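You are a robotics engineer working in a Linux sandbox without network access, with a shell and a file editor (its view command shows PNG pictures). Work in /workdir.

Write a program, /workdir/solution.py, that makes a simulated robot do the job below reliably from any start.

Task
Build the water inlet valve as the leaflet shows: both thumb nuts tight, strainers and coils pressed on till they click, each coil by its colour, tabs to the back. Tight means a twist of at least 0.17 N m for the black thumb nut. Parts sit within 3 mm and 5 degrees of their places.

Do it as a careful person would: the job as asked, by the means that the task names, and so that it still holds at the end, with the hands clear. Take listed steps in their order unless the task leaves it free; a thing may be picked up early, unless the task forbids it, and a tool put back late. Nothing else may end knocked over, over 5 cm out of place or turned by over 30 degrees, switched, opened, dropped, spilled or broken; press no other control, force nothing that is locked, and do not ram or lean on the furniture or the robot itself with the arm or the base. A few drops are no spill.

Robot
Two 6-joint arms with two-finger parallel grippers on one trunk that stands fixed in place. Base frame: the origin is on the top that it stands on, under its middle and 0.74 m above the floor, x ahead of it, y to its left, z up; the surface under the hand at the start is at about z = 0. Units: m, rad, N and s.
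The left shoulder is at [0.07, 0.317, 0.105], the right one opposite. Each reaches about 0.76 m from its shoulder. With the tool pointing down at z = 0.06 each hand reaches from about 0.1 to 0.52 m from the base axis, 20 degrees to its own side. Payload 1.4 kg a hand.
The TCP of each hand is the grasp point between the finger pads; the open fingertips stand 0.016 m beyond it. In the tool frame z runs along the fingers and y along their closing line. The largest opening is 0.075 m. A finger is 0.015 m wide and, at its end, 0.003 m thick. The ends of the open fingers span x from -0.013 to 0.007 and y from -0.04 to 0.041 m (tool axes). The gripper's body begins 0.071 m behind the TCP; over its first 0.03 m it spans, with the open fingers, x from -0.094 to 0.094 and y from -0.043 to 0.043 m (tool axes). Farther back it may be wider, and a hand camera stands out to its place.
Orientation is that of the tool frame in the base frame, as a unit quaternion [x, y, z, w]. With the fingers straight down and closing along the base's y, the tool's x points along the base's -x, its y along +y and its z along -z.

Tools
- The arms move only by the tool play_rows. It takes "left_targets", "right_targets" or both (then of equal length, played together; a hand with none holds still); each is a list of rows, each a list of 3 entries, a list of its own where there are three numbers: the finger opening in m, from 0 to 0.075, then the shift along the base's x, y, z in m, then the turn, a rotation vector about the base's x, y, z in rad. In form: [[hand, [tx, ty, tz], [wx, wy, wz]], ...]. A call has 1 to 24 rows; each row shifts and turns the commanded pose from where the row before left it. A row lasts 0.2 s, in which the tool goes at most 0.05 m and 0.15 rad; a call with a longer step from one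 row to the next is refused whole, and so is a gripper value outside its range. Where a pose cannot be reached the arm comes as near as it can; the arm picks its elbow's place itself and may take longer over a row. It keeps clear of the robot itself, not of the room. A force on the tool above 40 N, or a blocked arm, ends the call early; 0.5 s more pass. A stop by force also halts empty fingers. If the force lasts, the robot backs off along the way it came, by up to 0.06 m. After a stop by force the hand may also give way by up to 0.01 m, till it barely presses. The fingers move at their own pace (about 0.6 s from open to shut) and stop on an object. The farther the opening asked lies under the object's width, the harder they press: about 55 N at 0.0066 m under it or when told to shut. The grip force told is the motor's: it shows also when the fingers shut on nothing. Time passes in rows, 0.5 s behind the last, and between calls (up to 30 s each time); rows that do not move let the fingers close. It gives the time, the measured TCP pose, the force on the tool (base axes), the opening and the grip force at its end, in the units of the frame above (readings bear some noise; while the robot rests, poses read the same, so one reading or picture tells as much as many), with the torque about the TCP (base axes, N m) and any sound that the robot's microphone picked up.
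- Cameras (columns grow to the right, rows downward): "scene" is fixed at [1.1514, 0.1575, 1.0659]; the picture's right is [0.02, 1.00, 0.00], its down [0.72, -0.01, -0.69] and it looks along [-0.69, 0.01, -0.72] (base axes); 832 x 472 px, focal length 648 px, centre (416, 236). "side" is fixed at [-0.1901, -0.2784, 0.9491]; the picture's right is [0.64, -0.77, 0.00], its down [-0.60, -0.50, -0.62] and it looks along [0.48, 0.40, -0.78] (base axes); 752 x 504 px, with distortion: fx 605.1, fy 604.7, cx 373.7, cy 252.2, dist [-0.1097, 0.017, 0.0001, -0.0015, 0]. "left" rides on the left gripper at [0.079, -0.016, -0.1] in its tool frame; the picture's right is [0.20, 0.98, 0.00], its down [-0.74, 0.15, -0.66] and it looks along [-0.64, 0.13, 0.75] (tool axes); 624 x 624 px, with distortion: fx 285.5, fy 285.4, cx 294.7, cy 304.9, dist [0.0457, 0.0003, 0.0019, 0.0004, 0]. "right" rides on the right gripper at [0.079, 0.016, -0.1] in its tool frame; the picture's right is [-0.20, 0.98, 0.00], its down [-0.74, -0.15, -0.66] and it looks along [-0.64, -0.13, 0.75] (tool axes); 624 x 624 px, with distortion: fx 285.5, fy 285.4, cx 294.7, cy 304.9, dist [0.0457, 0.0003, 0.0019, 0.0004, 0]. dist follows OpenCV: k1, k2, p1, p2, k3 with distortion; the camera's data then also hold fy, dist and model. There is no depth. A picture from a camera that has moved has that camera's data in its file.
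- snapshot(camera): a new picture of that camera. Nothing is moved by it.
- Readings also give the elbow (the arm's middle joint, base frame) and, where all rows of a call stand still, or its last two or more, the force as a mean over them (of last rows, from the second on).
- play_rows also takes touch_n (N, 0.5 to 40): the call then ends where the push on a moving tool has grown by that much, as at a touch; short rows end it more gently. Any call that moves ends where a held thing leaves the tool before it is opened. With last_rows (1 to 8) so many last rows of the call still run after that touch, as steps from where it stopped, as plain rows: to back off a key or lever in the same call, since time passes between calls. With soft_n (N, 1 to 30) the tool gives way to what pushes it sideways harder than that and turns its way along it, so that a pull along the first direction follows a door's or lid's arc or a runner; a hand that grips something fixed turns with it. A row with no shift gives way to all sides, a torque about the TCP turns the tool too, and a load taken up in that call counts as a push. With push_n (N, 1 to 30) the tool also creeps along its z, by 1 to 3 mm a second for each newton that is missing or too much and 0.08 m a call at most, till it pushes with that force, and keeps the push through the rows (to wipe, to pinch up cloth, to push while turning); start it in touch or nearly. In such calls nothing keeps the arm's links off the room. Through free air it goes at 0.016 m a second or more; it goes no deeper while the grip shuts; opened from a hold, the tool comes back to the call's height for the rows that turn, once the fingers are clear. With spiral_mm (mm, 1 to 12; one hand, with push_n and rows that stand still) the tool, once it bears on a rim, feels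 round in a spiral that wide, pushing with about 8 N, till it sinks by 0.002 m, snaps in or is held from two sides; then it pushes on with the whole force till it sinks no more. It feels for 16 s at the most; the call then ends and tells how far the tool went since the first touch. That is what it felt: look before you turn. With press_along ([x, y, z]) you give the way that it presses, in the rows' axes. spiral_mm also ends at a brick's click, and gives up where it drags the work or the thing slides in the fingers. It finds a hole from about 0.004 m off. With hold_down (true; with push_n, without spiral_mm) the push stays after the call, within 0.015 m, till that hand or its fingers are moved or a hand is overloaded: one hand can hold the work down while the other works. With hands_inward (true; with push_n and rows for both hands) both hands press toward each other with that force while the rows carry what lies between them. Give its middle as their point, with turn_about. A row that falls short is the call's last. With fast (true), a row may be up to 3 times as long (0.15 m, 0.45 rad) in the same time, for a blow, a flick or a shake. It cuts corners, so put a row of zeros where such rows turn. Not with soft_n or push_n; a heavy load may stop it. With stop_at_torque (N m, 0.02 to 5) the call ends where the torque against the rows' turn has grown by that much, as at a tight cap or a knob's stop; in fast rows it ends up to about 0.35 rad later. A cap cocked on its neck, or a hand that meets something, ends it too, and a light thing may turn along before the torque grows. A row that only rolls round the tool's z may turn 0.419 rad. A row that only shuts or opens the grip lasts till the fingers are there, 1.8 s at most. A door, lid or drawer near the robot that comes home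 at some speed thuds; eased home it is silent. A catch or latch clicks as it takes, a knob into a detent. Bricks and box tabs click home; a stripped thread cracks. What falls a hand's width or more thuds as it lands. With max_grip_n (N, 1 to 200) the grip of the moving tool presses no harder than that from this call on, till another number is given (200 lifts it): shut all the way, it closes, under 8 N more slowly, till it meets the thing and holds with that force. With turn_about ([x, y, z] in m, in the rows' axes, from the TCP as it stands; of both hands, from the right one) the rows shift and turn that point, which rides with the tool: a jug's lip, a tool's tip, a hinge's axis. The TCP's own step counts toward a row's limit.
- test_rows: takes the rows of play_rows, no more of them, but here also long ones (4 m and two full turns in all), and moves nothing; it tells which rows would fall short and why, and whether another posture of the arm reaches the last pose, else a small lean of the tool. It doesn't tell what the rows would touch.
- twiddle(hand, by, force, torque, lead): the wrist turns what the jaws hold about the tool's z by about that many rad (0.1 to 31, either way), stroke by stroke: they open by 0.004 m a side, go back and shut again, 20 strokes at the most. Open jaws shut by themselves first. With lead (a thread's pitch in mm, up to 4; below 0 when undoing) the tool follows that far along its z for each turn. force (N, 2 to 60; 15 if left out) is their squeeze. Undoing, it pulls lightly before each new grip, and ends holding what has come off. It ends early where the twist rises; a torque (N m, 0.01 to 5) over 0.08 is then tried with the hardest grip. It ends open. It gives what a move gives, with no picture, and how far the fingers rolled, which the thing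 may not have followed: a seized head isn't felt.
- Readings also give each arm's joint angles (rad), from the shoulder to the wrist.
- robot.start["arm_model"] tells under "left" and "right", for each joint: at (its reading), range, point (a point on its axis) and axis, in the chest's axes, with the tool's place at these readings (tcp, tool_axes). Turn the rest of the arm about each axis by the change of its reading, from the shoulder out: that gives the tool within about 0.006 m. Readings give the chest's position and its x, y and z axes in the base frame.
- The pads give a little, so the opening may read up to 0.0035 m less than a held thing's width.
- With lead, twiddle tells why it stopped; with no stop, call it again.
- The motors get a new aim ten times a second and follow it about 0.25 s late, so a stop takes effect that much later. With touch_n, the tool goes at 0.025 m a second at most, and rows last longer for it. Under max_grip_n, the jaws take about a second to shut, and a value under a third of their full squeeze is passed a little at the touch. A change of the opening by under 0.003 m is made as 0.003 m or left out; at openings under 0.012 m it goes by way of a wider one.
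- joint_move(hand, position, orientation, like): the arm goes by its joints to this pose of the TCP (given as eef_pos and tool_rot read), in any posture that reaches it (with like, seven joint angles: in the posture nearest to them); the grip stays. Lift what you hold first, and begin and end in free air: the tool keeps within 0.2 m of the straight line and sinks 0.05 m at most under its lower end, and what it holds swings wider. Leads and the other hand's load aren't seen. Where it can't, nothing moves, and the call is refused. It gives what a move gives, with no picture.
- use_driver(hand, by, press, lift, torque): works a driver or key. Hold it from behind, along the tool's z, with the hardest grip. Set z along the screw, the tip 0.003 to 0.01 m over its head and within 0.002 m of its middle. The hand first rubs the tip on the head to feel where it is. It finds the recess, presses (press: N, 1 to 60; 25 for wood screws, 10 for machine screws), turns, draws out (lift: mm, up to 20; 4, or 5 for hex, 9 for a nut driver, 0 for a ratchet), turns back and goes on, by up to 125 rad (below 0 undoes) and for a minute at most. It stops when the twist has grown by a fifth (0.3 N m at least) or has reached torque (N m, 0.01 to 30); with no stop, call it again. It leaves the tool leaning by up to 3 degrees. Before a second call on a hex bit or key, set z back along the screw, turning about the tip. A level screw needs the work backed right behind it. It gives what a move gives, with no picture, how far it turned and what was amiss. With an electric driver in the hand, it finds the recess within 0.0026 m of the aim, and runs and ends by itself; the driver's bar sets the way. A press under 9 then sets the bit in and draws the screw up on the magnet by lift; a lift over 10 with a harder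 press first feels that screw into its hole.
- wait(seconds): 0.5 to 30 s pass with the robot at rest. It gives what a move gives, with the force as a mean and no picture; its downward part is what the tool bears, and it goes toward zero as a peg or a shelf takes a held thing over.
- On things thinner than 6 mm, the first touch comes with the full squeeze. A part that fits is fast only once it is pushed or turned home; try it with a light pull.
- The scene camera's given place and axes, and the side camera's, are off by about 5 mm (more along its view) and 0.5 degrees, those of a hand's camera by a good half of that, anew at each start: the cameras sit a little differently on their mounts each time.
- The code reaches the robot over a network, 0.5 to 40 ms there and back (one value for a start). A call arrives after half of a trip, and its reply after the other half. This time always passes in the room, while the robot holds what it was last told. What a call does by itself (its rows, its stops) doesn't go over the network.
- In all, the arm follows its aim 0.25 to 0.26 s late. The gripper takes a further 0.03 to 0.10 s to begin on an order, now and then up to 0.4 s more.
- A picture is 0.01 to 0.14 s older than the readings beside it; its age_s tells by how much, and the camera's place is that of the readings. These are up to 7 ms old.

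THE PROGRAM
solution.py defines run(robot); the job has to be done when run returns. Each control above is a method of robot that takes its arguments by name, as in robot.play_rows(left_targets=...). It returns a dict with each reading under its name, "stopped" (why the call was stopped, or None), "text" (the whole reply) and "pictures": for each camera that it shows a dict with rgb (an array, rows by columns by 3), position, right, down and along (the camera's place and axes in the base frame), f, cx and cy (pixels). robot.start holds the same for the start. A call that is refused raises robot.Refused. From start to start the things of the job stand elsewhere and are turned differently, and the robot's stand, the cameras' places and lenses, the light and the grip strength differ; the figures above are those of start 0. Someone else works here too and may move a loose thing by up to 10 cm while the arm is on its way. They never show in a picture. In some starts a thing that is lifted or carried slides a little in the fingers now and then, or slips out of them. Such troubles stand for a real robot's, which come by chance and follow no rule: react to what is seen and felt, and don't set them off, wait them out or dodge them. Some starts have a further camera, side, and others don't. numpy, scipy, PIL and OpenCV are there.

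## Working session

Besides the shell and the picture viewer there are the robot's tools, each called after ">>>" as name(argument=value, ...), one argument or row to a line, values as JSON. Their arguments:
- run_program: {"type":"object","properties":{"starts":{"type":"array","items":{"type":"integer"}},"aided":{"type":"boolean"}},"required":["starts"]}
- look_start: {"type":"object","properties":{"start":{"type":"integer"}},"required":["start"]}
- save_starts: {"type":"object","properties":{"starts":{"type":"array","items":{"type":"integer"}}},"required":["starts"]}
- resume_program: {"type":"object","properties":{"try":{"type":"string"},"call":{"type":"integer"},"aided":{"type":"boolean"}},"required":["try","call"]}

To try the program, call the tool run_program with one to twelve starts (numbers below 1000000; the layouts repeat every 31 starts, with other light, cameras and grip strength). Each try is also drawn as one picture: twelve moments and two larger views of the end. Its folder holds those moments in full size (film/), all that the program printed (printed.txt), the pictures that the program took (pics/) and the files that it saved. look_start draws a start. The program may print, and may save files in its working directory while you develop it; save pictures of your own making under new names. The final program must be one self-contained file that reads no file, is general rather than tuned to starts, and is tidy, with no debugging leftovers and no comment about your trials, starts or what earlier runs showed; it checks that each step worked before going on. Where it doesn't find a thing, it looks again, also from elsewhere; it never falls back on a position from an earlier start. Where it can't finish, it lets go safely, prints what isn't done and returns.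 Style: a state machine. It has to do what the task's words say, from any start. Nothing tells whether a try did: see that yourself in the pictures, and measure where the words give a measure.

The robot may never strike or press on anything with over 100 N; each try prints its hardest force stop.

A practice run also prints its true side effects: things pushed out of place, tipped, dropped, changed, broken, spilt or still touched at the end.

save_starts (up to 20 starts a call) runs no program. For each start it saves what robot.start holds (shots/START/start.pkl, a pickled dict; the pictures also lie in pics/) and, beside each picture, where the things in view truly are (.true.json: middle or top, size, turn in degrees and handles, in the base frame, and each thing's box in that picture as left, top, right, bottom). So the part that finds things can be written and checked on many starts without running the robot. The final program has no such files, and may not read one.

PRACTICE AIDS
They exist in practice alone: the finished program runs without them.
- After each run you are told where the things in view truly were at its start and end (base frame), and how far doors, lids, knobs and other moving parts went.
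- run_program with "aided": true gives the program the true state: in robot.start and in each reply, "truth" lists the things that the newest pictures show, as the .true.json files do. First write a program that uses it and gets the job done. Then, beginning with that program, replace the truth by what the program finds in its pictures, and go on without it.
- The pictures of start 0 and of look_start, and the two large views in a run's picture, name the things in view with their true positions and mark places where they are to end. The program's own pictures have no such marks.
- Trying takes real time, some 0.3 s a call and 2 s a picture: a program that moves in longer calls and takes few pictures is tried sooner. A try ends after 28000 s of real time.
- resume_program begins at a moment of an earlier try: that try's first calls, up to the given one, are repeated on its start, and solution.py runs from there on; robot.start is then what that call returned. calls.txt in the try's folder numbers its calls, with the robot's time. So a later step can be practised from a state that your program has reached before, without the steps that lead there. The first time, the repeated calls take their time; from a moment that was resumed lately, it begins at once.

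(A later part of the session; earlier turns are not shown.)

```bash
cd /workdir && cat src/h_job.py
```

```text
# --------------------------------------------------------------------------- the state machine

class Job:
    """Each state is a method that does its bit and returns the next state."""

    PATIENCE = 10  # setbacks that one step may have

    def __init__(self, robot):
        self.bench = Bench(robot)
        self.planner = Planner(self.bench)
        self.views = []
        self.seat = None       # the step at hand
        self.fittings = None   # how the builder can bring a part into that seat
        self.part = self.hand = None
        self.place = None      # where the part is put down, unless it goes straight into the seat
        self.rest = None       # where it has come to rest in the seat
        self.fastened = False  # it has clicked, or it is tight
        self.unchecked = False  # a part may be in or on the seat
        self.spot = None       # where a part was lost
        self.doubtful = []     # seats that are to be checked once more
        self.setbacks, self.rounds = Counter(), Counter()  # for each seat

    def run(self):
        state = self.wake
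        while state is not None:
            try:
                state = state()
            except (Setback, self.bench.robot.Refused, ArithmeticError, ValueError) as setback:
                print(f"Setback: {setback}.")
                self.setbacks[self.seat] += 1
                endings = [self.give_up, self.withdraw, self.report]
                state = ([self.recover] * self.PATIENCE + endings)[self.setbacks[self.seat] - 1]

    # Getting to know the bench.

    def wake(self):
        bench = self.bench
        for arm in bench.arms:
            bench.calibrate_mount(arm, bench.robot.start["pictures"][arm.side])
            bench.park(arm)
        return self.survey

    def survey(self):
        self.views = self.bench.survey()
        return self.calibrate

    def calibrate(self):
        bench = self.bench
        guess = bench.find_valve(self.views)
        if guess is None:
            raise Setback("the valve is not to be seen")
        bench.builder, bench.helper = sorted(bench.arms, key=lambda arm: apart(arm.base, guess[:3, 3]))
        bench.valve = None
        bench.valve = bench.calibrate_joints(bench.builder, guess)
        bench.calibrate_joints(bench.helper, bench.valve)
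        for view in self.views:
            view.camera = view.arm.pose(view.joints) @ view.arm.mount
        bench.trays = find_trays(self.views, bench)
        bench.parts = find_parts(self.views, bench)
        self.seat = bench.seats[0]
        return self.choose if self.all_found() else self.search

    def all_found(self):
        return not any(self.bench.lacks(kind, self.bench.parts) for kind in KINDS)

    def search(self):
        """Looks for loose parts where one was lost and, if any is still lacking, everywhere."""
        bench, name, spot, self.spot = self.bench, self.seat.kind.name, self.spot, None
        older = bench.parts if spot is None else sorted(bench.parts, key=lambda part: -apart(part.position, spot))
        views = bench.survey(spot)
        if spot is None:
            bench.trays = find_trays(views, bench)
        if spot is None or bench.over_valve(spot, 0.05):
            views += bench.survey_valve()
        bench.note(with_fallen(find_parts(views, bench, name), views, bench, name), older)
        return self.choose if spot is None or self.all_found() else self.search

    # One step of the leaflet.

    def choose(self):
        """Picks a part for the seat at hand and the way to get at it; three vain grasps call for a drag."""
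        bench = self.bench
        self.hand = self.place = None
        parts = [part for part in bench.parts if part.kind.name == self.seat.kind.name]
        if not parts:
            raise Setback(f"no {self.seat.kind.name} is to be seen")
        on_valve = [part for part in parts if bench.over_valve(part.position)]
        if self.doubtful and self.seat.kind is PLATE and not on_valve:
            return self.review
        self.rounds[self.seat] += 1
        if self.rounds[self.seat] > 3 * self.PATIENCE:
            return self.give_up
        self.fittings = self.planner.fittings(self.seat)
        parts = on_valve or sorted(parts, key=lambda part: apart(part.position, bench.builder.base))
        ways = [(self.plan_grasp, self.pick), (self.planner.poke, self.drag)] if self.fittings else []
        if len(parts[0].spurned) % 4 == 3:
            ways.reverse()
        for (plan, state), self.part in product(ways, parts):
            grasp = plan(self.part)
            if grasp is not None:
                self.hand = Hand(bench, grasp)
                return state
        raise Setback(f"no {self.seat.kind.name} can be brought to its seat")

    def plan_grasp(self, part):
        """A grasp that takes the part straight into the seat, or else to a place on the way; or None."""
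        direct = None if part.kind.fallen else self.planner.direct(part, self.fittings)
        if direct is not None and not part.spurned:
            return direct
        grasp = self.planner.any_grasp(part)
        if grasp is not None and (direct is None or grasp.cost + 2 < direct.cost):
            self.place = self.planner.staging(grasp, part, self.fittings)
        return direct if self.place is None else grasp

    def drag(self):
        """A part that lies too close to something for the fingers is drawn clear and looked for anew."""
        self.part.doubted = True
        self.part.spurned.append(self.hand.grasp)
        if self.hand.approach(self.part):
            self.hand.drag(self.part)
        self.hand, self.spot = None, self.part.position
        return self.search

    def pick(self):
        hand, part = self.hand, self.part
        self.fastened, part.doubted = False, True
        part.spurned.append(hand.grasp)
        if not hand.approach(part):
            part.doubted, part.spurned = False, part.spurned[:-1]
            return self.choose
        hand.take(part)
        self.bench.parts.remove(part)
        self.rest = self.bench.valve @ self.seat.pose(0, NUT.seated + NUT.slide)
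        if part.kind is NUT and np.linalg.norm(part.position - self.rest[:3, 3] + UP * 3 * MM) < 6 * MM:
            self.rest[:2, 3] = part.position[:2]
            return self.screw
        hand.lift()
        if hand.jammed():
            return self.put_back
        return self.insert if self.place is None else self.put_aside if part.kind.fallen else self.hand_over

    def put_back(self):
        """A jammed part is tried once more with another grasp, but it is not forced."""
        print(f"The {self.seat.kind.name} is jammed on the rim of its tray.")
        self.hand.lower(self.part.pose)
        self.hand.let_go()
        self.bench.parts.append(self.part)
        return self.choose if len(self.part.spurned) < 2 else self.withdraw

    def hand_over(self):
        """A fallen part that is let go settles by itself, so it has to be looked for."""
        placed = self.hand.set_down(self.place)
        if self.hand.kind.fallen:
            self.hand, self.spot = None, placed[:3, 3]
            return self.search
        self.bench.parts.append(Part(self.seat.kind, placed))
        return self.choose

    def insert(self):
        if self.seat.kind is PLATE:
            self.doubtful = [seat for seat in self.bench.seats if seat.kind is TUBE]
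        self.rest = self.hand.insert(self.seat, self.fittings[self.hand.grasp.heading][1])
        return {"lay": self.release, "press": self.press, "screw": self.screw}[self.seat.kind.fasten]

    def press(self):
        """A coil is pressed on as it is held; round a strainer, the fingertips would bear on the port."""
        self.fastened = self.seat.kind in COILS and self.hand.press()
        return self.release if self.fastened else self.press_on_top

    def press_on_top(self):
        self.hand.get_on_top(self.rest)
        self.fastened = self.hand.press()
        if not self.fastened:
            raise Setback(f"the {self.seat} does not click")
        return self.release

    def screw(self):
        self.fastened = self.hand.screw(self.rest)
        return self.release

    def release(self):
        self.hand.let_go()
        return self.check

    def check(self):
        if not self.is_done(self.bench.in_seat(self.seat, self.bench.picture(self.hand.arm))):
            raise Setback(f"the {self.seat} is not home")
        return self.tick_off

    def is_done(self, T):
        return T is not None and self.seat.holds(T) and (self.fastened or self.seat.kind.fasten == "lay")

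    def tick_off(self):
        self.seat.done, self.hand = True, None
        self.fastened = self.unchecked = False
        waiting = [seat for seat in self.bench.seats if not seat.done]
        if waiting:
            self.seat = waiting[0]
            return self.choose
        return self.withdraw

    # Setbacks and endings.

    def recover(self):
        """A part that is still held gets another go, or is put down to be taken anew."""
        bench, hand = self.bench, self.hand
        if self.seat is None:
            return self.survey
        if hand is not None and hand.holding() and not self.fastened:
            hand.lift()
            if bench.valve_lost:
                bench.refind_valve()
                return self.put_aside
            return self.insert if self.place is None and self.setbacks[self.seat] % 2 else self.put_aside
        if hand is not None:
            self.hand, self.spot = None, hand.arm.pose()[:3, 3]
            self.unchecked = bench.over_valve(self.spot, 0.03)
            hand.let_go()
        if bench.valve_lost:
            bench.refind_valve()
        return self.inspect if self.unchecked else self.search

    def put_aside(self):
        self.fittings = self.planner.fittings(self.seat)
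        self.place = self.planner.staging(self.hand.grasp, self.part, self.fittings)
        if self.place is None:
            raise Setback(f"there is no room to put the {self.seat.kind.name} down")
        return self.hand_over

    def review(self):
        """The tubes stand loose till the plate is on, so a mishap with it may have unseated one."""
        self.seat = self.doubtful.pop()
        self.seat.done, self.unchecked = False, True
        return self.inspect

    def inspect(self):
        """Takes a close look at the seat: its part may be home, sit askew or be missing."""
        bench, seat, kind = self.bench, self.seat, self.seat.kind
        bench.parts = [part for part in bench.parts if not bench.over_valve(part.position)]
        self.fittings = self.planner.fittings(seat)
        headings = sorted(self.fittings, key=lambda heading: self.fittings[heading][0])
        seen = None
        for heading, height in zip(headings * 2, LOOK * bench.chance.uniform([0.4, 0.8], [0.7, 1.3])):
            over = seat.pose(self.fittings[heading][1], kind.mouths[0] + kind.top - kind.tips + height)
            tool = bench.valve @ over @ Grasp(bench.builder, kind, heading).tool()
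            bench.travel(bench.builder, bench.builder.reaching(tool))
            T = bench.in_seat(seat, bench.picture(bench.builder))
            if self.is_done(T):
                return self.tick_off
            seen = seen if T is None else T
        self.unchecked = seen is None
        if seen is None:
            return self.tick_off if self.fastened else self.search
        bench.parts.append(Part(kind, bench.valve @ seen))
        return self.choose

    def give_up(self):
        """Puts down what is held, on the bare table if there is room."""
        hand = self.hand
        if hand is not None and hand.holding() and not self.fastened:
            hand.lift()
            self.put_aside()
            self.hand_over()
        return self.withdraw

    def withdraw(self):
        if self.hand is not None and self.hand.held is not None:
            self.hand.let_go()
        if self.bench.active is not None:
            self.bench.park(self.bench.active)
        return self.report

    def report(self):
        missing = [str(seat) for seat in self.bench.seats if not seat.done]
        print("Not done: " + ", ".join(missing) + "." if missing else "The valve is built.")


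def run(robot):
    Job(robot).run()
```

```bash
cd /workdir && cat src/g_hands.py | sed -n 1,330p
```

```text
# ----------------------------------------------------------------------------------- handling

LOOK = 22 * MM  # how far above a part's top the fingertips wait while the camera looks at it

# Twists in N m as they are read, which is with up to 0.15 N m of the joints' friction.  The lesser
# one counts where the pads slip on the knurl before the other is reached.
AMPLE_TWIST, LEAST_TWIST = 0.45, 0.34
ROUND_NUT = 35 * MM  # the fingers' opening between strokes
LEANS = (0, -0.23, 0.23, -0.46, 0.46, -0.69)
RIGHTING_LEANS = LEANS + (0.69, -0.6, 0.6)


@dataclass
class Grasp:
    """How an arm takes a part: the tool's heading against the part, and its lean.  Where the tool
    has to stand aside, along the closing line, one finger draws the part in as they shut."""
    arm: Arm
    kind: Kind
    heading: float
    lean: float = 0.0
    aside: float = 0.0
    spare: float = 20 * MM  # how much wider than the part the fingers open
    shallow: float = 0.0    # how much higher than usual they stay
    along: float = 0.0      # how far from the plate's middle they take it
    cost: float = 0.0

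    @property
    def opening(self):
        return self.kind.width + self.spare + 2 * abs(self.aside)

    @property
    def sweep(self):
        """Openings that the fingers pass through as they shut."""
        return [*np.arange(self.opening, 0 if self.aside else self.kind.width, -12 * MM), self.kind.width]

    def tool(self, lower=0.0):
        """The tool's pose in the part's frame."""
        R = pointing_down(self.heading, self.lean)
        height = self.kind.tips + self.shallow - lower + 4 * MM + 3 * MM * abs(self.lean)
        return pose(R, [self.along, 0, height] - R[:, 2] * (TIP - 4 * MM) + R[:, 1] * self.aside)

    def gets_round(self):
        """Whether the open fingers clear the part itself."""
        points = apply(self.tool(), hand_points(self.opening))
        return not self.kind.fallen or self.kind.shape.distance(points).min() > 4 * MM

    def risk(self):
        if self.kind.fallen:
            risk = 12 * max(0.25, self.righted()[0]) + 25 * min(0.5, abs(np.sin(self.heading))) * bool(self.kind.grips)
        else:
            risk = 2 * abs(self.lean) + 0.4 * abs(np.sin(2 * self.heading)) * bool(self.kind.grips)
        risk += 2.5 * bool(self.along) + 30 * abs(self.along)
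        return risk + 3 * bool(self.aside) + 2 * (self.spare < 15 * MM) + 3 * bool(self.shallow)

    def likeness(self, other):
        """1 if another grasp puts the fingers in the same places, 2 if the whole hand."""
        turn = self.heading - other.heading
        return (self.arm is other.arm and abs(np.sin(turn)) < 0.6 and self.along == other.along) * (
            1 + (np.cos(turn) > 0 and abs(self.lean - other.lean) < 0.15 and self.spare == other.spare))

    def righted(self):
        """The least tilt that leaning the tool over leaves a fallen part with, and that lean."""
        part = (inv(self.tool()) @ self.kind.shape.lie)[:3, :3]
        return min((tilt_of(pointing_down(0, lean) @ part), lean) for lean in RIGHTING_LEANS)


class Planner:
    """Chooses grasps, wrist turns and places that the arms can reach with the fingers clear."""

    def __init__(self, bench):
        self.bench = bench

    def cost(self, arm, tool, gaps, but=None, rise=0.012, wariness=1):
        """How awkward a tool pose is with these openings; None if it can't be had, also when raised by rise."""
        q = arm.joints_for(tool)
        if q is None or arm.chain.margin(q) < 0.07:
            return None
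        q = arm.joints_for(shifted(tool, UP * rise), q)
        if q is None or arm.chain.margin(q) < 0.04:
            return None
        points = apply(tool, np.vstack([hand_points(gap) for gap in gaps]))
        room = self.bench.clearance(points, but)
        wrist = apply(arm.stand, arm.chain.frames(q)[2][3:]) + [0.06, 0, 0]
        to_leaflet = self.bench.far + 0.02 - (np.vstack([points, wrist]) @ [1, 0, -0.37]).max()
        if room < 1.0 * MM or to_leaflet < 0:
            return None
        return (0.15 * abs(q[5]) + 3 * max(0.0, 0.25 - arm.chain.margin(q)) + 10 * max(0.0, 0.06 - to_leaflet)
                + max(0.0, 9 - room / MM) * (0.25 + np.hypot(*tool[:2, 2])) * wariness)

    def feasible(self, arm, tool, gap, rise=0.03):
        """Asks the robot whether it gets there and has some room to correct, without meeting itself."""
        self.bench.make_room(arm)
        try:
            goal, inward = arm.reaching(tool), -7 * MM * arm.outward(tool[:3, 3])
            over = arm.reaching(shifted(tool, UP * rise), goal)
            climb = (arm.pose(arm.above(over, Bench.TRAVEL)) - arm.pose(over))[:3, 3]
            asides = [np.cross(UP, inward), -7 * MM * UP, -np.cross(UP, inward), inward]
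            asides += [inward + UP * rise + climb * share for share in (0, 0.3, 0.6)]
            room = [arm.reaching(shifted(tool, aside), goal) for aside in asides]
            way = arm.route(arm.q, over, Bench.TRAVEL)
            return arm.allows(way[::-(len(way) // 16 + 1)][::-1] + [goal] + room, gap)
        except Setback:
            return False

    def can_take(self, grasp, T):
        return self.feasible(grasp.arm, T @ grasp.tool(), grasp.opening)

    def picks(self, arm, part, leans=(0,)):
        """The grasps of a part by an arm, the best first; after a vain one, room counts for more."""
        kind, grasps = part.kind, []
        if apart(arm.base, part.position) > 0.55:
            return grasps
        cramped = len(leans) > 1 and kind is not PLATE and apart(arm.base, part.position) < 0.14
        for heading, lean, off_centre, spare, shallow, along in product(
                ALL_ROUND if kind.grips is None else kind.grips, leans, range(1 + cramped), (20 * MM, 11 * MM),
                range(1 + (kind.fallen or kind in COILS)),
                range(-40, 41, 20) if len(leans) > 1 and kind is PLATE else (0,)):
            outward = np.sign(np.sin(arm.azimuth(part.position) - yaw_of(part.pose) - heading))
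            aside = off_centre * outward * (OPEN - kind.width - spare) / 2
            grasp = Grasp(arm, kind, heading, lean, aside, spare, shallow * 5 * MM, along * MM)
            if not grasp.gets_round():
                continue
            cost = self.cost(arm, part.upright @ grasp.tool(), grasp.sweep, part, wariness=3 if part.spurned else 1)
            if cost is not None:
                grasp.cost = cost + grasp.risk() + 3 * sum(map(grasp.likeness, part.spurned))
                grasps.append(grasp)
        return sorted(grasps, key=lambda grasp: grasp.cost)

    def fitting(self, grasp, seat):
        """The least awkward turn for a part so held to go into its seat: (cost, turn), or None."""
        kind, options = grasp.kind, []
        astray = next((part for part in self.bench.parts if self.bench.over_valve(part.position)), None)
        for turn in ALL_ROUND if kind.turns is None else kind.turns:
            tool = self.bench.valve @ seat.pose(turn, kind.seated + kind.slide) @ grasp.tool()
            cost = self.cost(grasp.arm, tool, [kind.width + 5 * MM], astray, kind.mouths[0] - kind.seated + 2 * MM)
            if cost is not None:
                options.append((cost + 0.3 * abs(np.cos(turn + grasp.heading)), turn, tool))
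        return next(((cost, turn) for cost, turn, tool in sorted(options, key=lambda option: option[0])
                     if self.feasible(grasp.arm, tool, kind.width)), None)

    def fittings(self, seat):
        """For each heading of the builder's tool on a part that can go into the seat: (cost, turn)."""
        kind, builder = seat.kind, self.bench.builder
        if kind.grips is None:
            best = self.fitting(Grasp(builder, kind, 0.0), seat)
            return {heading: (best[0], best[1] - heading) for heading in ALL_ROUND if best}
        found = {heading: self.fitting(Grasp(builder, kind, heading), seat) for heading in kind.grips}
        return {heading: best for heading, best in found.items() if best}

    def direct(self, part, fittings):
        """The builder's best upright grasp that leads straight into the seat, or None."""
        grasps = [grasp for grasp in self.picks(self.bench.builder, part) if grasp.heading in fittings]
        grasps.sort(key=lambda grasp: grasp.cost + fittings[grasp.heading][0])
        return next((grasp for grasp in grasps if self.can_take(grasp, part.upright)), None)

    def any_grasp(self, part):
        """The best grasp by either arm, leaning if it has to."""
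        leans = RIGHTING_LEANS if part.kind.fallen else LEANS
        grasps = [grasp for arm in self.bench.arms for grasp in self.picks(arm, part, leans)]
        grasps.sort(key=lambda grasp: grasp.cost)
        return next((grasp for grasp in grasps if self.can_take(grasp, part.upright)), None)

    def poke(self, part):
        """A way to set the shut fingertips on a part's middle, corner first so as to catch in a hole; or None."""
        kind, grasps = part.kind, []
        for arm, heading, lean in product(self.bench.arms, kind.grips if kind is PLATE else ALL_ROUND, (0.3, -0.3)):
            grasp = Grasp(arm, kind, heading, lean, spare=-kind.width, shallow=kind.top - kind.tips + 3 * MM)
            grasp.cost = self.cost(arm, part.upright @ grasp.tool(), [0.0], part)
            grasps += [] if grasp.cost is None else [grasp]
        grasps.sort(key=lambda grasp: grasp.cost - grasp.lean)
        return next((grasp for grasp in grasps if self.can_take(grasp, part.upright)), None)

    def free_places(self, kind, but, strain):
        """For each spot where a part has room round it, its poses there; the least strain first."""
        bench = self.bench
        length = kind.span + 0.014
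        footprint = np.mgrid[-length:length + MM:length / 6, 0:1, 0.008:1].reshape(3, -1).T
        for on_tray, room in product((False, True), (0.045, 0.03)):
            for spot in sorted(bench.ground(), key=strain):
                if (bench.on_tray(spot) == on_tray and strain(spot) < 1
                        and all(apart(spot, other) > 0.05 for other in bench.blocked)):
                    places = [standing(spot, yaw) for yaw in ALL_ROUND]
                    yield [T for T in places if bench.clearance(apply(T, footprint), but) > room]

    def righting(self, grasp, part):
        """Where a fallen part is set down with the tool leaning the other way.  If that is not
        enough to stand it up, the arm can do the same once more there."""
        arm, (tilt, lean) = grasp.arm, grasp.righted()
        leaning = [replace(grasp, lean=way * lean).tool() for way in ((1, -1) if tilt > 0.4 else (1,))]

        def strain(spot):
            return (0.5 * apart(spot, part.position) + 2 * max(0.0, 0.24 - apart(spot, (0, 0)))
                    + 2 * max(0.0, apart(spot, arm.base) - 0.33) + (not 0.18 < apart(spot, arm.base) < 0.42))

        def suits(T):
            return (self.bench.clearance(apply(T @ leaning[0], hand_points(grasp.opening)), part) > 6 * MM
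                    and all(self.cost(arm, T @ tool, [grasp.opening], part, 0.035) is not None for tool in leaning))

        for places in self.free_places(grasp.kind, part, strain):
            places.sort(key=lambda T: abs(np.cos(yaw_of(T) + grasp.heading - arm.azimuth(T[:3, 3]))))
            for T in islice(filter(suits, places), 2):
                if all(self.feasible(arm, T @ tool, grasp.opening) for tool in leaning):
                    return T @ leaning[0] @ inv(grasp.tool())
        return None

    def strain(self, spot):
        """How ill a spot suits for handing a part over; 1 or more where it does not."""
        bench = self.bench
        return (sum(max(0.0, apart(spot, arm.base) - 0.3) for arm in bench.arms) + max(0.0, 0.17 - apart(spot, (0, 0)))
                + (not 0.17 < apart(spot, bench.builder.base) < 0.43))

    def staging(self, grasp, part, fittings):
        """Where the part, so held, is best put down for the builder to take it into its seat."""
        kind = grasp.kind
        if kind.fallen:
            return self.righting(grasp, part)
        for places in self.free_places(kind, part, self.strain):
            options = []
            for T in places:
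                cost = self.cost(grasp.arm, T @ grasp.tool(), [kind.width + 20 * MM], part)
                if cost is None:
                    continue
                next_grasps = [] if kind.grips is None else self.picks(self.bench.builder, Part(kind, T))
                onward = [g.cost + fittings[g.heading][0] for g in next_grasps if g.heading in fittings]
                if onward or kind.grips is None:
                    options.append((cost + min(onward, default=0.0), T))
            for _, T in sorted(options, key=lambda option: option[0])[:4]:
                if self.can_take(grasp, T) and self.direct(Part(kind, T), fittings):
                    return T
        return None


class Hand:
    """An arm at work on one part."""

    def __init__(self, bench, grasp):
        self.bench, self.grasp, self.arm, self.kind = bench, grasp, grasp.arm, grasp.kind
        self.held = None   # the part's pose in the tool's frame
        self.grip_gap = 0.0

    # Taking.

    def locate(self, view, guess, close):
        """A loose part's pose as this view shows it, or None; from close up it is known quite well."""
        kind, shape = self.kind, self.bench.in_context(self.kind.shape, guess)
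        doubt = [0.7 * DEG, 0.7 * DEG, 1e-4 if kind.grips is None else 10 * DEG, 5 * MM, 5 * MM, 3 * MM]

        def measure(T, turns, slides=(0,), reach=8 if close else 22):
            guesses = [stepped(T, [0, 0, turn * DEG, slide * MM, 0, 0]) for turn, slide in product(turns, slides)]
            return fit(view, shape, snap(view, shape, guesses, reach), doubt, widths=(3, 3, 2, 2, 1.5, 1, 1))

        found = measure(guess, (0,) if kind.grips is None else (-4, 0, 4) if kind is PLATE or close else (-10, 0, 10))
        rival = found
        if kind in COILS and not close:
            rival = measure(guess, range(0, 360, 10))
        elif kind is PLATE and not close:  # its sides and some of its holes match also where it is slid along
            rival = measure(found.pose, (0,), range(-99, 100, 3), 4)
        found = rival if rival.quality > found.quality + 0.07 else found
        return found.pose if found.quality > (0.3 if close else 0.43) - 0.08 * kind.fallen else None

    def deeper(self, part):
        """The fingertips reach past the plate's lower face where that is off the table."""
        return 3 * MM if self.kind is PLATE and part.position[2] > 10 * MM else 0.0

    def grasp_pose(self, part):
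        return part.upright @ self.grasp.tool(self.deeper(part))

    def approach(self, part):
        """Brings the open fingers round the part; tells whether it still lies as was planned for."""
        arm, kind, planned = self.arm, self.kind, part.pose
        arm.opening = self.grasp.opening
        rise = UP * (kind.top - kind.tips + LOOK)
        self.bench.travel(arm, arm.reaching(shifted(self.grasp_pose(part), rise)))
        self.look_at(part, close=False)
        if abs(wrap(yaw_of(part.pose) - yaw_of(planned))) > 20 * DEG or apart(part.position, planned[:3, 3]) > 15 * MM:
            return False
        above = shifted(self.grasp_pose(part), UP * 3 * MM)
        if not (arm.line(shifted(above, 0.6 * rise)) and arm.line(above, still=2)):
            raise Setback("the fingers were stopped on their way down")
        self.look_at(part, close=True)
        return True

    def look_at(self, part, close):
        seen = self.locate(self.bench.picture(self.arm), part.pose, close)
        if seen is None:
            raise Setback(f"the {self.kind.name} is no longer where it was")
        if self.kind is DIAPHRAGM:  # askew in a bowl, it passes for being level with the rim
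            seen[2, 3] = min(seen[2, 3], 38.5 * MM)
        part.pose = seen

    def surround(self, part):
        """Brings the open fingers to just where they are to shut; gives the tool's pose."""
        goal, leeway = self.grasp_pose(part), max(2 * MM, 0.2 * (self.kind.top - self.kind.tips))
        for wanted, allowed in np.array([[0.35, 0.6], [0.6, 1.0]]) * leeway:
            self.arm.settle(goal, 1.0 * MM, wanted, 1.2 * DEG, tries=10)
            error = difference(goal, self.arm.pose())
            if np.hypot(*error[:2]) < 3.5 * MM and -allowed - self.deeper(part) < error[2] < allowed:
                return self.arm.pose()
        raise Setback(f"the fingers did not get round the {self.kind.name}")

    def take(self, part):
        """Shuts the fingers on the part.  If they meet a wider bit of it, they were too low; if none, too high."""
        arm, kind = self.arm, self.kind
        for _ in range(2):
            before = self.surround(part)
            arm.grip(0.0)
            if abs(arm.gap + MM - kind.width) < (0.6 * kind.width if kind.fallen else 3.5 * MM):
                break
            part.pose = shifted(part.pose, UP * np.sign(arm.gap - kind.width) * 2.5 * MM)
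            arm.grip(self.grasp.opening)
        else:
            raise Setback(f"the fingers did not close on the {kind.name}")
        self.grip_gap = arm.gap
        held = inv(before) @ part.pose
        held[1, 3] -= apply(held, self.pivot)[1]
        if kind is PLATE:
            held[:3, :3] = self.grasp.tool()[:3, :3].T
        self.held = held

    def drag(self, part):
        """Draws the part toward where there is most room; only a little if it lies high up."""
        arm = self.arm
        ways = [rot(UP * angle)[:, 0] for angle in ALL_ROUND]
        way = max(ways, key=lambda way: self.bench.clearance(apply(part.pose, [self.pivot]) + 0.015 * way, part))
        arm.line(shifted(self.surround(part), -UP * 5 * MM), pace=0.15)
        self.bear(3)
        start = arm.pose()
        for reach in np.arange(4, 60, 4) * MM:
```

```bash
cd /workdir && cat src/g_hands.py | sed -n 331,640p
```

```text
            moved = arm.play([arm.bearing(arm.reaching(shifted(start, way * reach), arm.q), 3)])
            if not moved or (arm.pose() - start)[:3, 3] @ way > (8 if part.position[2] > 20 * MM else 25) * MM:
                break
        arm.play([arm.q])
        arm.rise(LOOK, pace=0.3)

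    def lift(self):
        """Raises the part clear of the table or of its seat, and looks at how it is held."""
        foot = self.foot()[:3, 3]
        rise = max(0.0, self.kind.mouths[0] + 9 * MM - foot[2])
        if not self.bench.over_valve(foot):
            self.arm.rise(25 * MM)
        elif self.kind is PLATE:  # unless it is levelled on the way, it may jam on a tube and take that along
            self.look_in_hand(self.bench.picture(self.arm), fresh=True)
            self.arm.line(standing(foot + UP * rise, yaw_of(self.foot())) @ inv(self.held), pace=0.2, still=2)
        else:
            self.arm.rise(rise, pace=0.2)
        self.check_hold()
        self.look_in_hand(self.bench.picture(self.arm), fresh=True)

    def jammed(self):
        """Whether the load tells that the part, just lifted off a tray's rim, takes the tray along."""
        return self.kind is not PLATE and self.arm.force[2] < -4 and self.bench.on_rim(self.foot()[:3, 3])

    @property
    def pivot(self):
        """The point of the part that lies between the fingertips."""
        return np.array([self.grasp.along, 0, min(self.kind.tips + 4 * MM, self.kind.top / 2 + self.kind.tips / 2)])

    # Carrying.

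    def holding(self):
        return self.held is not None and abs(self.arm.gap - self.grip_gap) < 2.5 * MM

    def check_hold(self):
        if not self.holding():
            raise Setback(f"the {self.kind.name} slipped out of the fingers")

    def foot(self):
        return self.arm.pose() @ self.held

    def carry(self, target, height):
        """Takes the part to the pose target, with its foot at least height over the table on the way."""
        arm = self.arm
        try:
            self.bench.travel(arm, arm.reaching(target @ inv(self.held)), height + (arm.pose() - self.foot())[2, 3])
        finally:
            self.check_hold()

    def look_in_hand(self, view, fresh=False):
        """Measures how the part sits in the fingers, and hides it for what else is looked for.
        An earlier measure stands till another one is clearly better, as when the part has slid."""
        shape, guess = self.kind.shape, view.tool @ self.held
        doubt = np.array([DEG, DEG, 1e-4 if self.kind.grips is None else 3 * DEG] + [1.5 * MM] * 3)
        wide_doubt = 3 * doubt
        if self.kind is DIAPHRAGM:  # rubber gives in the grip, so its size tells little of its distance
            shape = shape.squashed(self.held[1, :3], (13 * MM - self.arm.gap) / (29 * MM))
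            doubt[5] = 0.3 * MM
        measure = lambda guess, doubt: fit(view, shape, guess, doubt, self.pivot, (2, 1.5, 1, 1))
        known = fit(view, shape, guess, doubt / 30, self.pivot, (1,))
        found = best_of([measure(guess, doubt), measure(snap(view, shape, [guess], 7), doubt)])
        slid = lambda: found.quality > max(0.45, 1.7 * known.quality)
        if found.quality < 0.55 or slid():
            pivot = apply(self.held, self.pivot)
            swung = [view.tool @ pose(rot([0, tilt * DEG, 0]), pivot) @ shifted(self.held, -pivot)
                     for tilt in range(-32, 33, 8)]
            other = best_of([measure(snap(view, shape, [T], 20), wide_doubt) for T in swung])
            fooled = self.kind is DIAPHRAGM and not recognise(view, DIAPHRAGM, other.pose)  # by a bowl's edge
            if (other.quality > found.quality + 0.1 and not fooled
                    and matches(view, shape, other.pose) > 1.1 * matches(view, shape, found.pose)):
                found = other
        if fresh or slid():
            self.held = inv(view.tool) @ found.pose
        view.hide(shape.hulls(), view.tool @ self.held)

    # Putting down.

    def lower(self, target):
        """Lowers the part straight onto the pose target and a little beyond; gives how far it stops short."""
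        self.arm.line(shifted(target, -UP * 1.5 * MM) @ inv(self.held), pace=0.15)
        return self.foot()[2, 3] - target[2, 3]

    def bear(self, force, q=None):
        """Presses straight down from the readings q; tells whether the arm went through with it."""
        arm = self.arm
        aim = arm.bearing(arm.q if q is None else q, force)
        return arm.play([arm.aim + (aim - arm.aim) * share for share in (1 / 3, 2 / 3, 1, 1)])

    def open(self):
        """Eases off and opens the fingers as far as there is room."""
        arm = self.arm
        arm.play([arm.q])
        roomy = lambda gap: self.bench.clearance(apply(arm.pose(), hand_points(gap))) > 2.5 * MM
        arm.grip(next(filter(roomy, self.kind.width + np.array([20, 14, 9]) * MM), self.kind.width + 5 * MM))

    def let_go(self):
        self.open()
        self.held = None
        self.arm.anchor()
        self.arm.rise(self.kind.top - self.kind.tips + LOOK, pace=0.3)

    def set_down(self, target):
        """Puts the part on the table; gives its pose there."""
        arm = self.arm
        target = shifted(target, -UP * apply(target, np.vstack(self.kind.shape.hulls()))[:, 2].min())
        self.carry(shifted(target, UP * 25 * MM), 0.1)
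        self.look_in_hand(self.bench.picture(arm))
        arm.line(shifted(target, UP * 8 * MM) @ inv(self.held))
        arm.settle(shifted(target, UP * 7 * MM) @ inv(self.held), 4 * MM, 3 * MM, 0.7 * DEG)
        if self.lower(shifted(target, -UP * 1.5 * MM)) > 11 * MM:
            self.bench.blocked.append(target[:3, 3])
            raise Setback(f"something is in the way of the {self.kind.name}")
        self.check_hold()
        placed = self.foot()
        self.let_go()
        return standing(placed[:3, 3], yaw_of(placed))

    # Fitting.

    def sight(self):
        """One picture tells both how the part is held and where the valve is; gives the valve's pose."""
        self.check_hold()
        view = self.bench.picture(self.arm)
        self.look_in_hand(view)
        if tilt_of(self.grasp.tool() @ self.held) > 10 * DEG:
            raise Setback(f"the {self.kind.name} has swung in the fingers")
        return self.bench.follow_valve(view)

    def sinking(self, depth):
        """The turn of the shoulder alone that lowers the part by depth, and the level drift it brings."""
        twist = self.arm.chain.jacobian(self.arm.link + self.arm.offset)[1][:, 1]
        way = twist[:3] + np.cross(twist[3:], (self.foot() - self.arm.pose())[:3, 3])
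        angle = -depth / way[2]
        return angle, way * angle * [1, 1, 0]

    def align(self, place):
        """Holds the part over a place on the valve till a picture shows that the shoulder alone
        will lower it in; gives that place's pose."""
        for look in range(8):
            mouth = self.sight() @ place
            error = difference(self.foot(), mouth)
            landing = error[:3] + self.sinking(error[2] + MM)[1]
            miss = np.hypot(*landing[:2]) + abs(error[5]) * self.kind.span
            if (miss < (0.5 + 0.04 * look) * MM and 0.3 * MM < error[2] < 4.5 * MM
                    and np.linalg.norm(error[3:]) < 1.5 * DEG):
                break
            goal = shifted(mouth, UP * 2.5 * MM - self.sinking(3.5 * MM)[1])
            self.arm.settle(goal @ inv(self.held), 0.3 * MM, 0.9 * MM, 0.8 * DEG,
                            0.15 * DEG if self.kind.span else 0.8 * DEG, tries=16)
            self.arm.play([self.arm.aim])
        return mouth

    def learn_from_rim(self, place):
        """A part that bears on the rim is level with it, which tells its distance from the camera."""
        rim = self.sight() @ place
        sight_line = self.held[:3, 3] - self.arm.mount[:3, 3]
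        sight_line /= (self.arm.pose()[:3, :3] @ sight_line)[2]
        rise = rim[2, 3] - self.foot()[2, 3]
        if abs(rise) < 3.5 * MM:
            self.held = shifted(self.held, sight_line * rise)

    def enter(self, mouth, place):
        """Lowers the part into the mouth by the shoulder alone; tells whether it went in."""
        arm, shoulder = self.arm, np.eye(6)[1]
        start, height = arm.q + shoulder * arm.FRICTION[1], self.foot()[2, 3] - mouth[2, 3]
        for depths in (np.linspace(-height, 5 * MM, 5), (6.5 * MM, 8 * MM)):
            arm.play([start + shoulder * self.sinking(height + depth)[0] for depth in [*depths, depths[-1]]])
            if mouth[2, 3] - self.foot()[2, 3] > 3 * MM:
                return True
        if self.kind.grips is None:
            self.learn_from_rim(place)
        arm.play([start - shoulder * (2 * arm.FRICTION[1] + self.sinking(MM)[0])] * 2)
        arm.anchor()
        return False

    def insert(self, seat, turn):
        """Takes the part through the mouths of its seat and down as far as it goes by itself."""
        kind = self.kind
        self.carry(self.bench.valve @ seat.pose(turn, kind.mouths[0] + 9 * MM), 0.1)
        mouth, self.arm.clicks = None, 0
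        for height in kind.mouths:
            if mouth is not None:
                self.arm.line(shifted(mouth, UP * (height + 6 * MM - mouth[2, 3])) @ inv(self.held), 0.15, still=2)
            for scatter in (0, 0, 0.3, 0.4, 0.5, 0.7, 0.9):
                place = shifted(seat.pose(turn, height), self.bench.chance.normal(0, scatter * MM, 3) * [1, 1, 0])
                mouth = self.align(place)
                if self.enter(mouth, place):
                    break
            else:
                raise Setback(f"the {seat} does not go in")
        rest = shifted(mouth, UP * (kind.seated + kind.slide - kind.mouths[-1]))
        short = self.lower(rest)
        if kind is not DIAPHRAGM:
            self.bear(3)
            short = self.foot()[2, 3] - rest[2, 3]
        self.check_hold()
        if short > (1 if kind is DIAPHRAGM else 6 if kind.fasten == "press" else 3.5) * MM:
            raise Setback(f"the {seat} stops short")
        return rest

    def press(self):
        """Presses harder and harder till the part clicks; tells whether it did."""
        arm, q = self.arm, self.arm.q
        for force in np.arange(6, 50, 3):
            if not self.bear(force, q) or arm.clicks or arm.force[2] > 35:
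                break
        self.bear(0, q)
        return arm.clicks > 0

    def get_on_top(self, rest):
        """Lets the part go where it rests and sets the fingertips on its rim."""
        arm = self.arm
        on_top = pose(pointing_down(heading_of(arm.pose())), rest[:3, 3] + UP * (self.kind.top + TIP))
        self.open()
        arm.anchor()
        arm.line(shifted(on_top, UP * 9 * MM), pace=0.3)
        arm.settle(shifted(on_top, UP * 7 * MM), 1.0 * MM, 1.5 * MM)
        arm.grip(self.kind.width - 8 * MM)
        arm.line(shifted(on_top, -UP * MM), pace=0.15)

    # Screwing: the tool swings about the nut's axis; swing is its turn from pointing outward, clockwise.

    def swung(self, axis, swing):
        return pose(pointing_down(self.arm.azimuth(axis) - swing), axis)

    def swing(self, axis):
        return wrap(self.arm.azimuth(axis) - heading_of(self.arm.pose()))

    def arc(self, axis, end):
        start, path = self.swing(axis), [self.arm.q]
        for swing in np.linspace(start, end, int(abs(end - start) / 0.14) + 2)[1:]:
            path.append(self.arm.reaching(self.swung(axis, swing), path[-1]))
        return path[1:]

    def swing_limit(self, axis, side):
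        """How far the tool can swing to that side and open there."""
        arm, swing = self.arm, self.swing(axis)
        for limit in side * np.arange(1.6, side * swing, -0.1):
            path = self.arc(axis, limit + 0.15 * side)
            if self.roomy(axis, limit) and min(map(arm.chain.margin, path)) > 0.03 and arm.allows(path, ROUND_NUT):
                return limit
        return swing

    def roomy(self, axis, swing):
        points = apply(self.swung(axis, swing), hand_points(ROUND_NUT))
        return self.bench.clearance(points[points[:, 2] > NUT.mouths[0]]) > 4.5 * MM

    def regrip(self, axis, swing):
        """Lets the nut go and takes it again at that swing; the fingers hop, to keep off the next tube."""
        arm = self.arm
        arm.play([arm.q])
        arm.grip(ROUND_NUT)
        arm.anchor()
        hop = self.arc(axis + UP * 8 * MM, swing)
        over = arm.reaching(self.swung(axis + UP * 8 * MM, self.swing(axis)), arm.q)
        arm.follow([over, over, *hop, hop[-1], arm.reaching(self.swung(axis, swing), hop[-1])])
        arm.settle(self.swung(axis, swing), 1.5 * MM, 1.5 * MM, 2 * DEG)
        arm.grip(0.0)
        self.check_hold()

    def tighten(self, axis, limit):
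        """Turns on in small steps till the twist is ample; gives the greatest twist that was read."""
        arm, most = self.arm, 0.0
        for swing in np.arange(self.swing(axis), limit, 4 * DEG)[1:]:
            moved = arm.play([arm.reaching(self.swung(axis, swing), arm.q)] * 2)
            most = max(most, arm.torque[2])
            if most > AMPLE_TWIST or not moved:
                break
        return most

    def screw(self, rest):
        """Runs the nut down stroke by stroke and tightens it; tells whether it got tight."""
        arm = self.arm
        axis = rest[:3, 3] + UP * (TIP + 5.5 * MM - self.kind.slide)
        first, last = self.swing_limit(axis, -1), self.swing_limit(axis, 1)
        turned, twists = 0.0, []
        while turned < 70 and last - first > 0.5:
            self.regrip(axis, first)
            path = self.arc(axis, last)
            if turned < 5:
                self.bear(2)
                path = [arm.bearing(q, 2) for q in path]
            ran = arm.play(path, stop_at_torque=0.1)
            turned += max(0.5, self.swing(axis) - first)
            if not ran and turned > 15:
                starts = np.arange(min(-0.5, last - 1.2), first, -0.1)
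                self.regrip(axis, next((start for start in starts if self.roomy(axis, start)), first))
                twists.append(self.tighten(axis, min(last, 0.9)))
                if twists[-1] > AMPLE_TWIST or min([0.0, *twists][-2:]) > LEAST_TWIST:
                    return True
        return False
```

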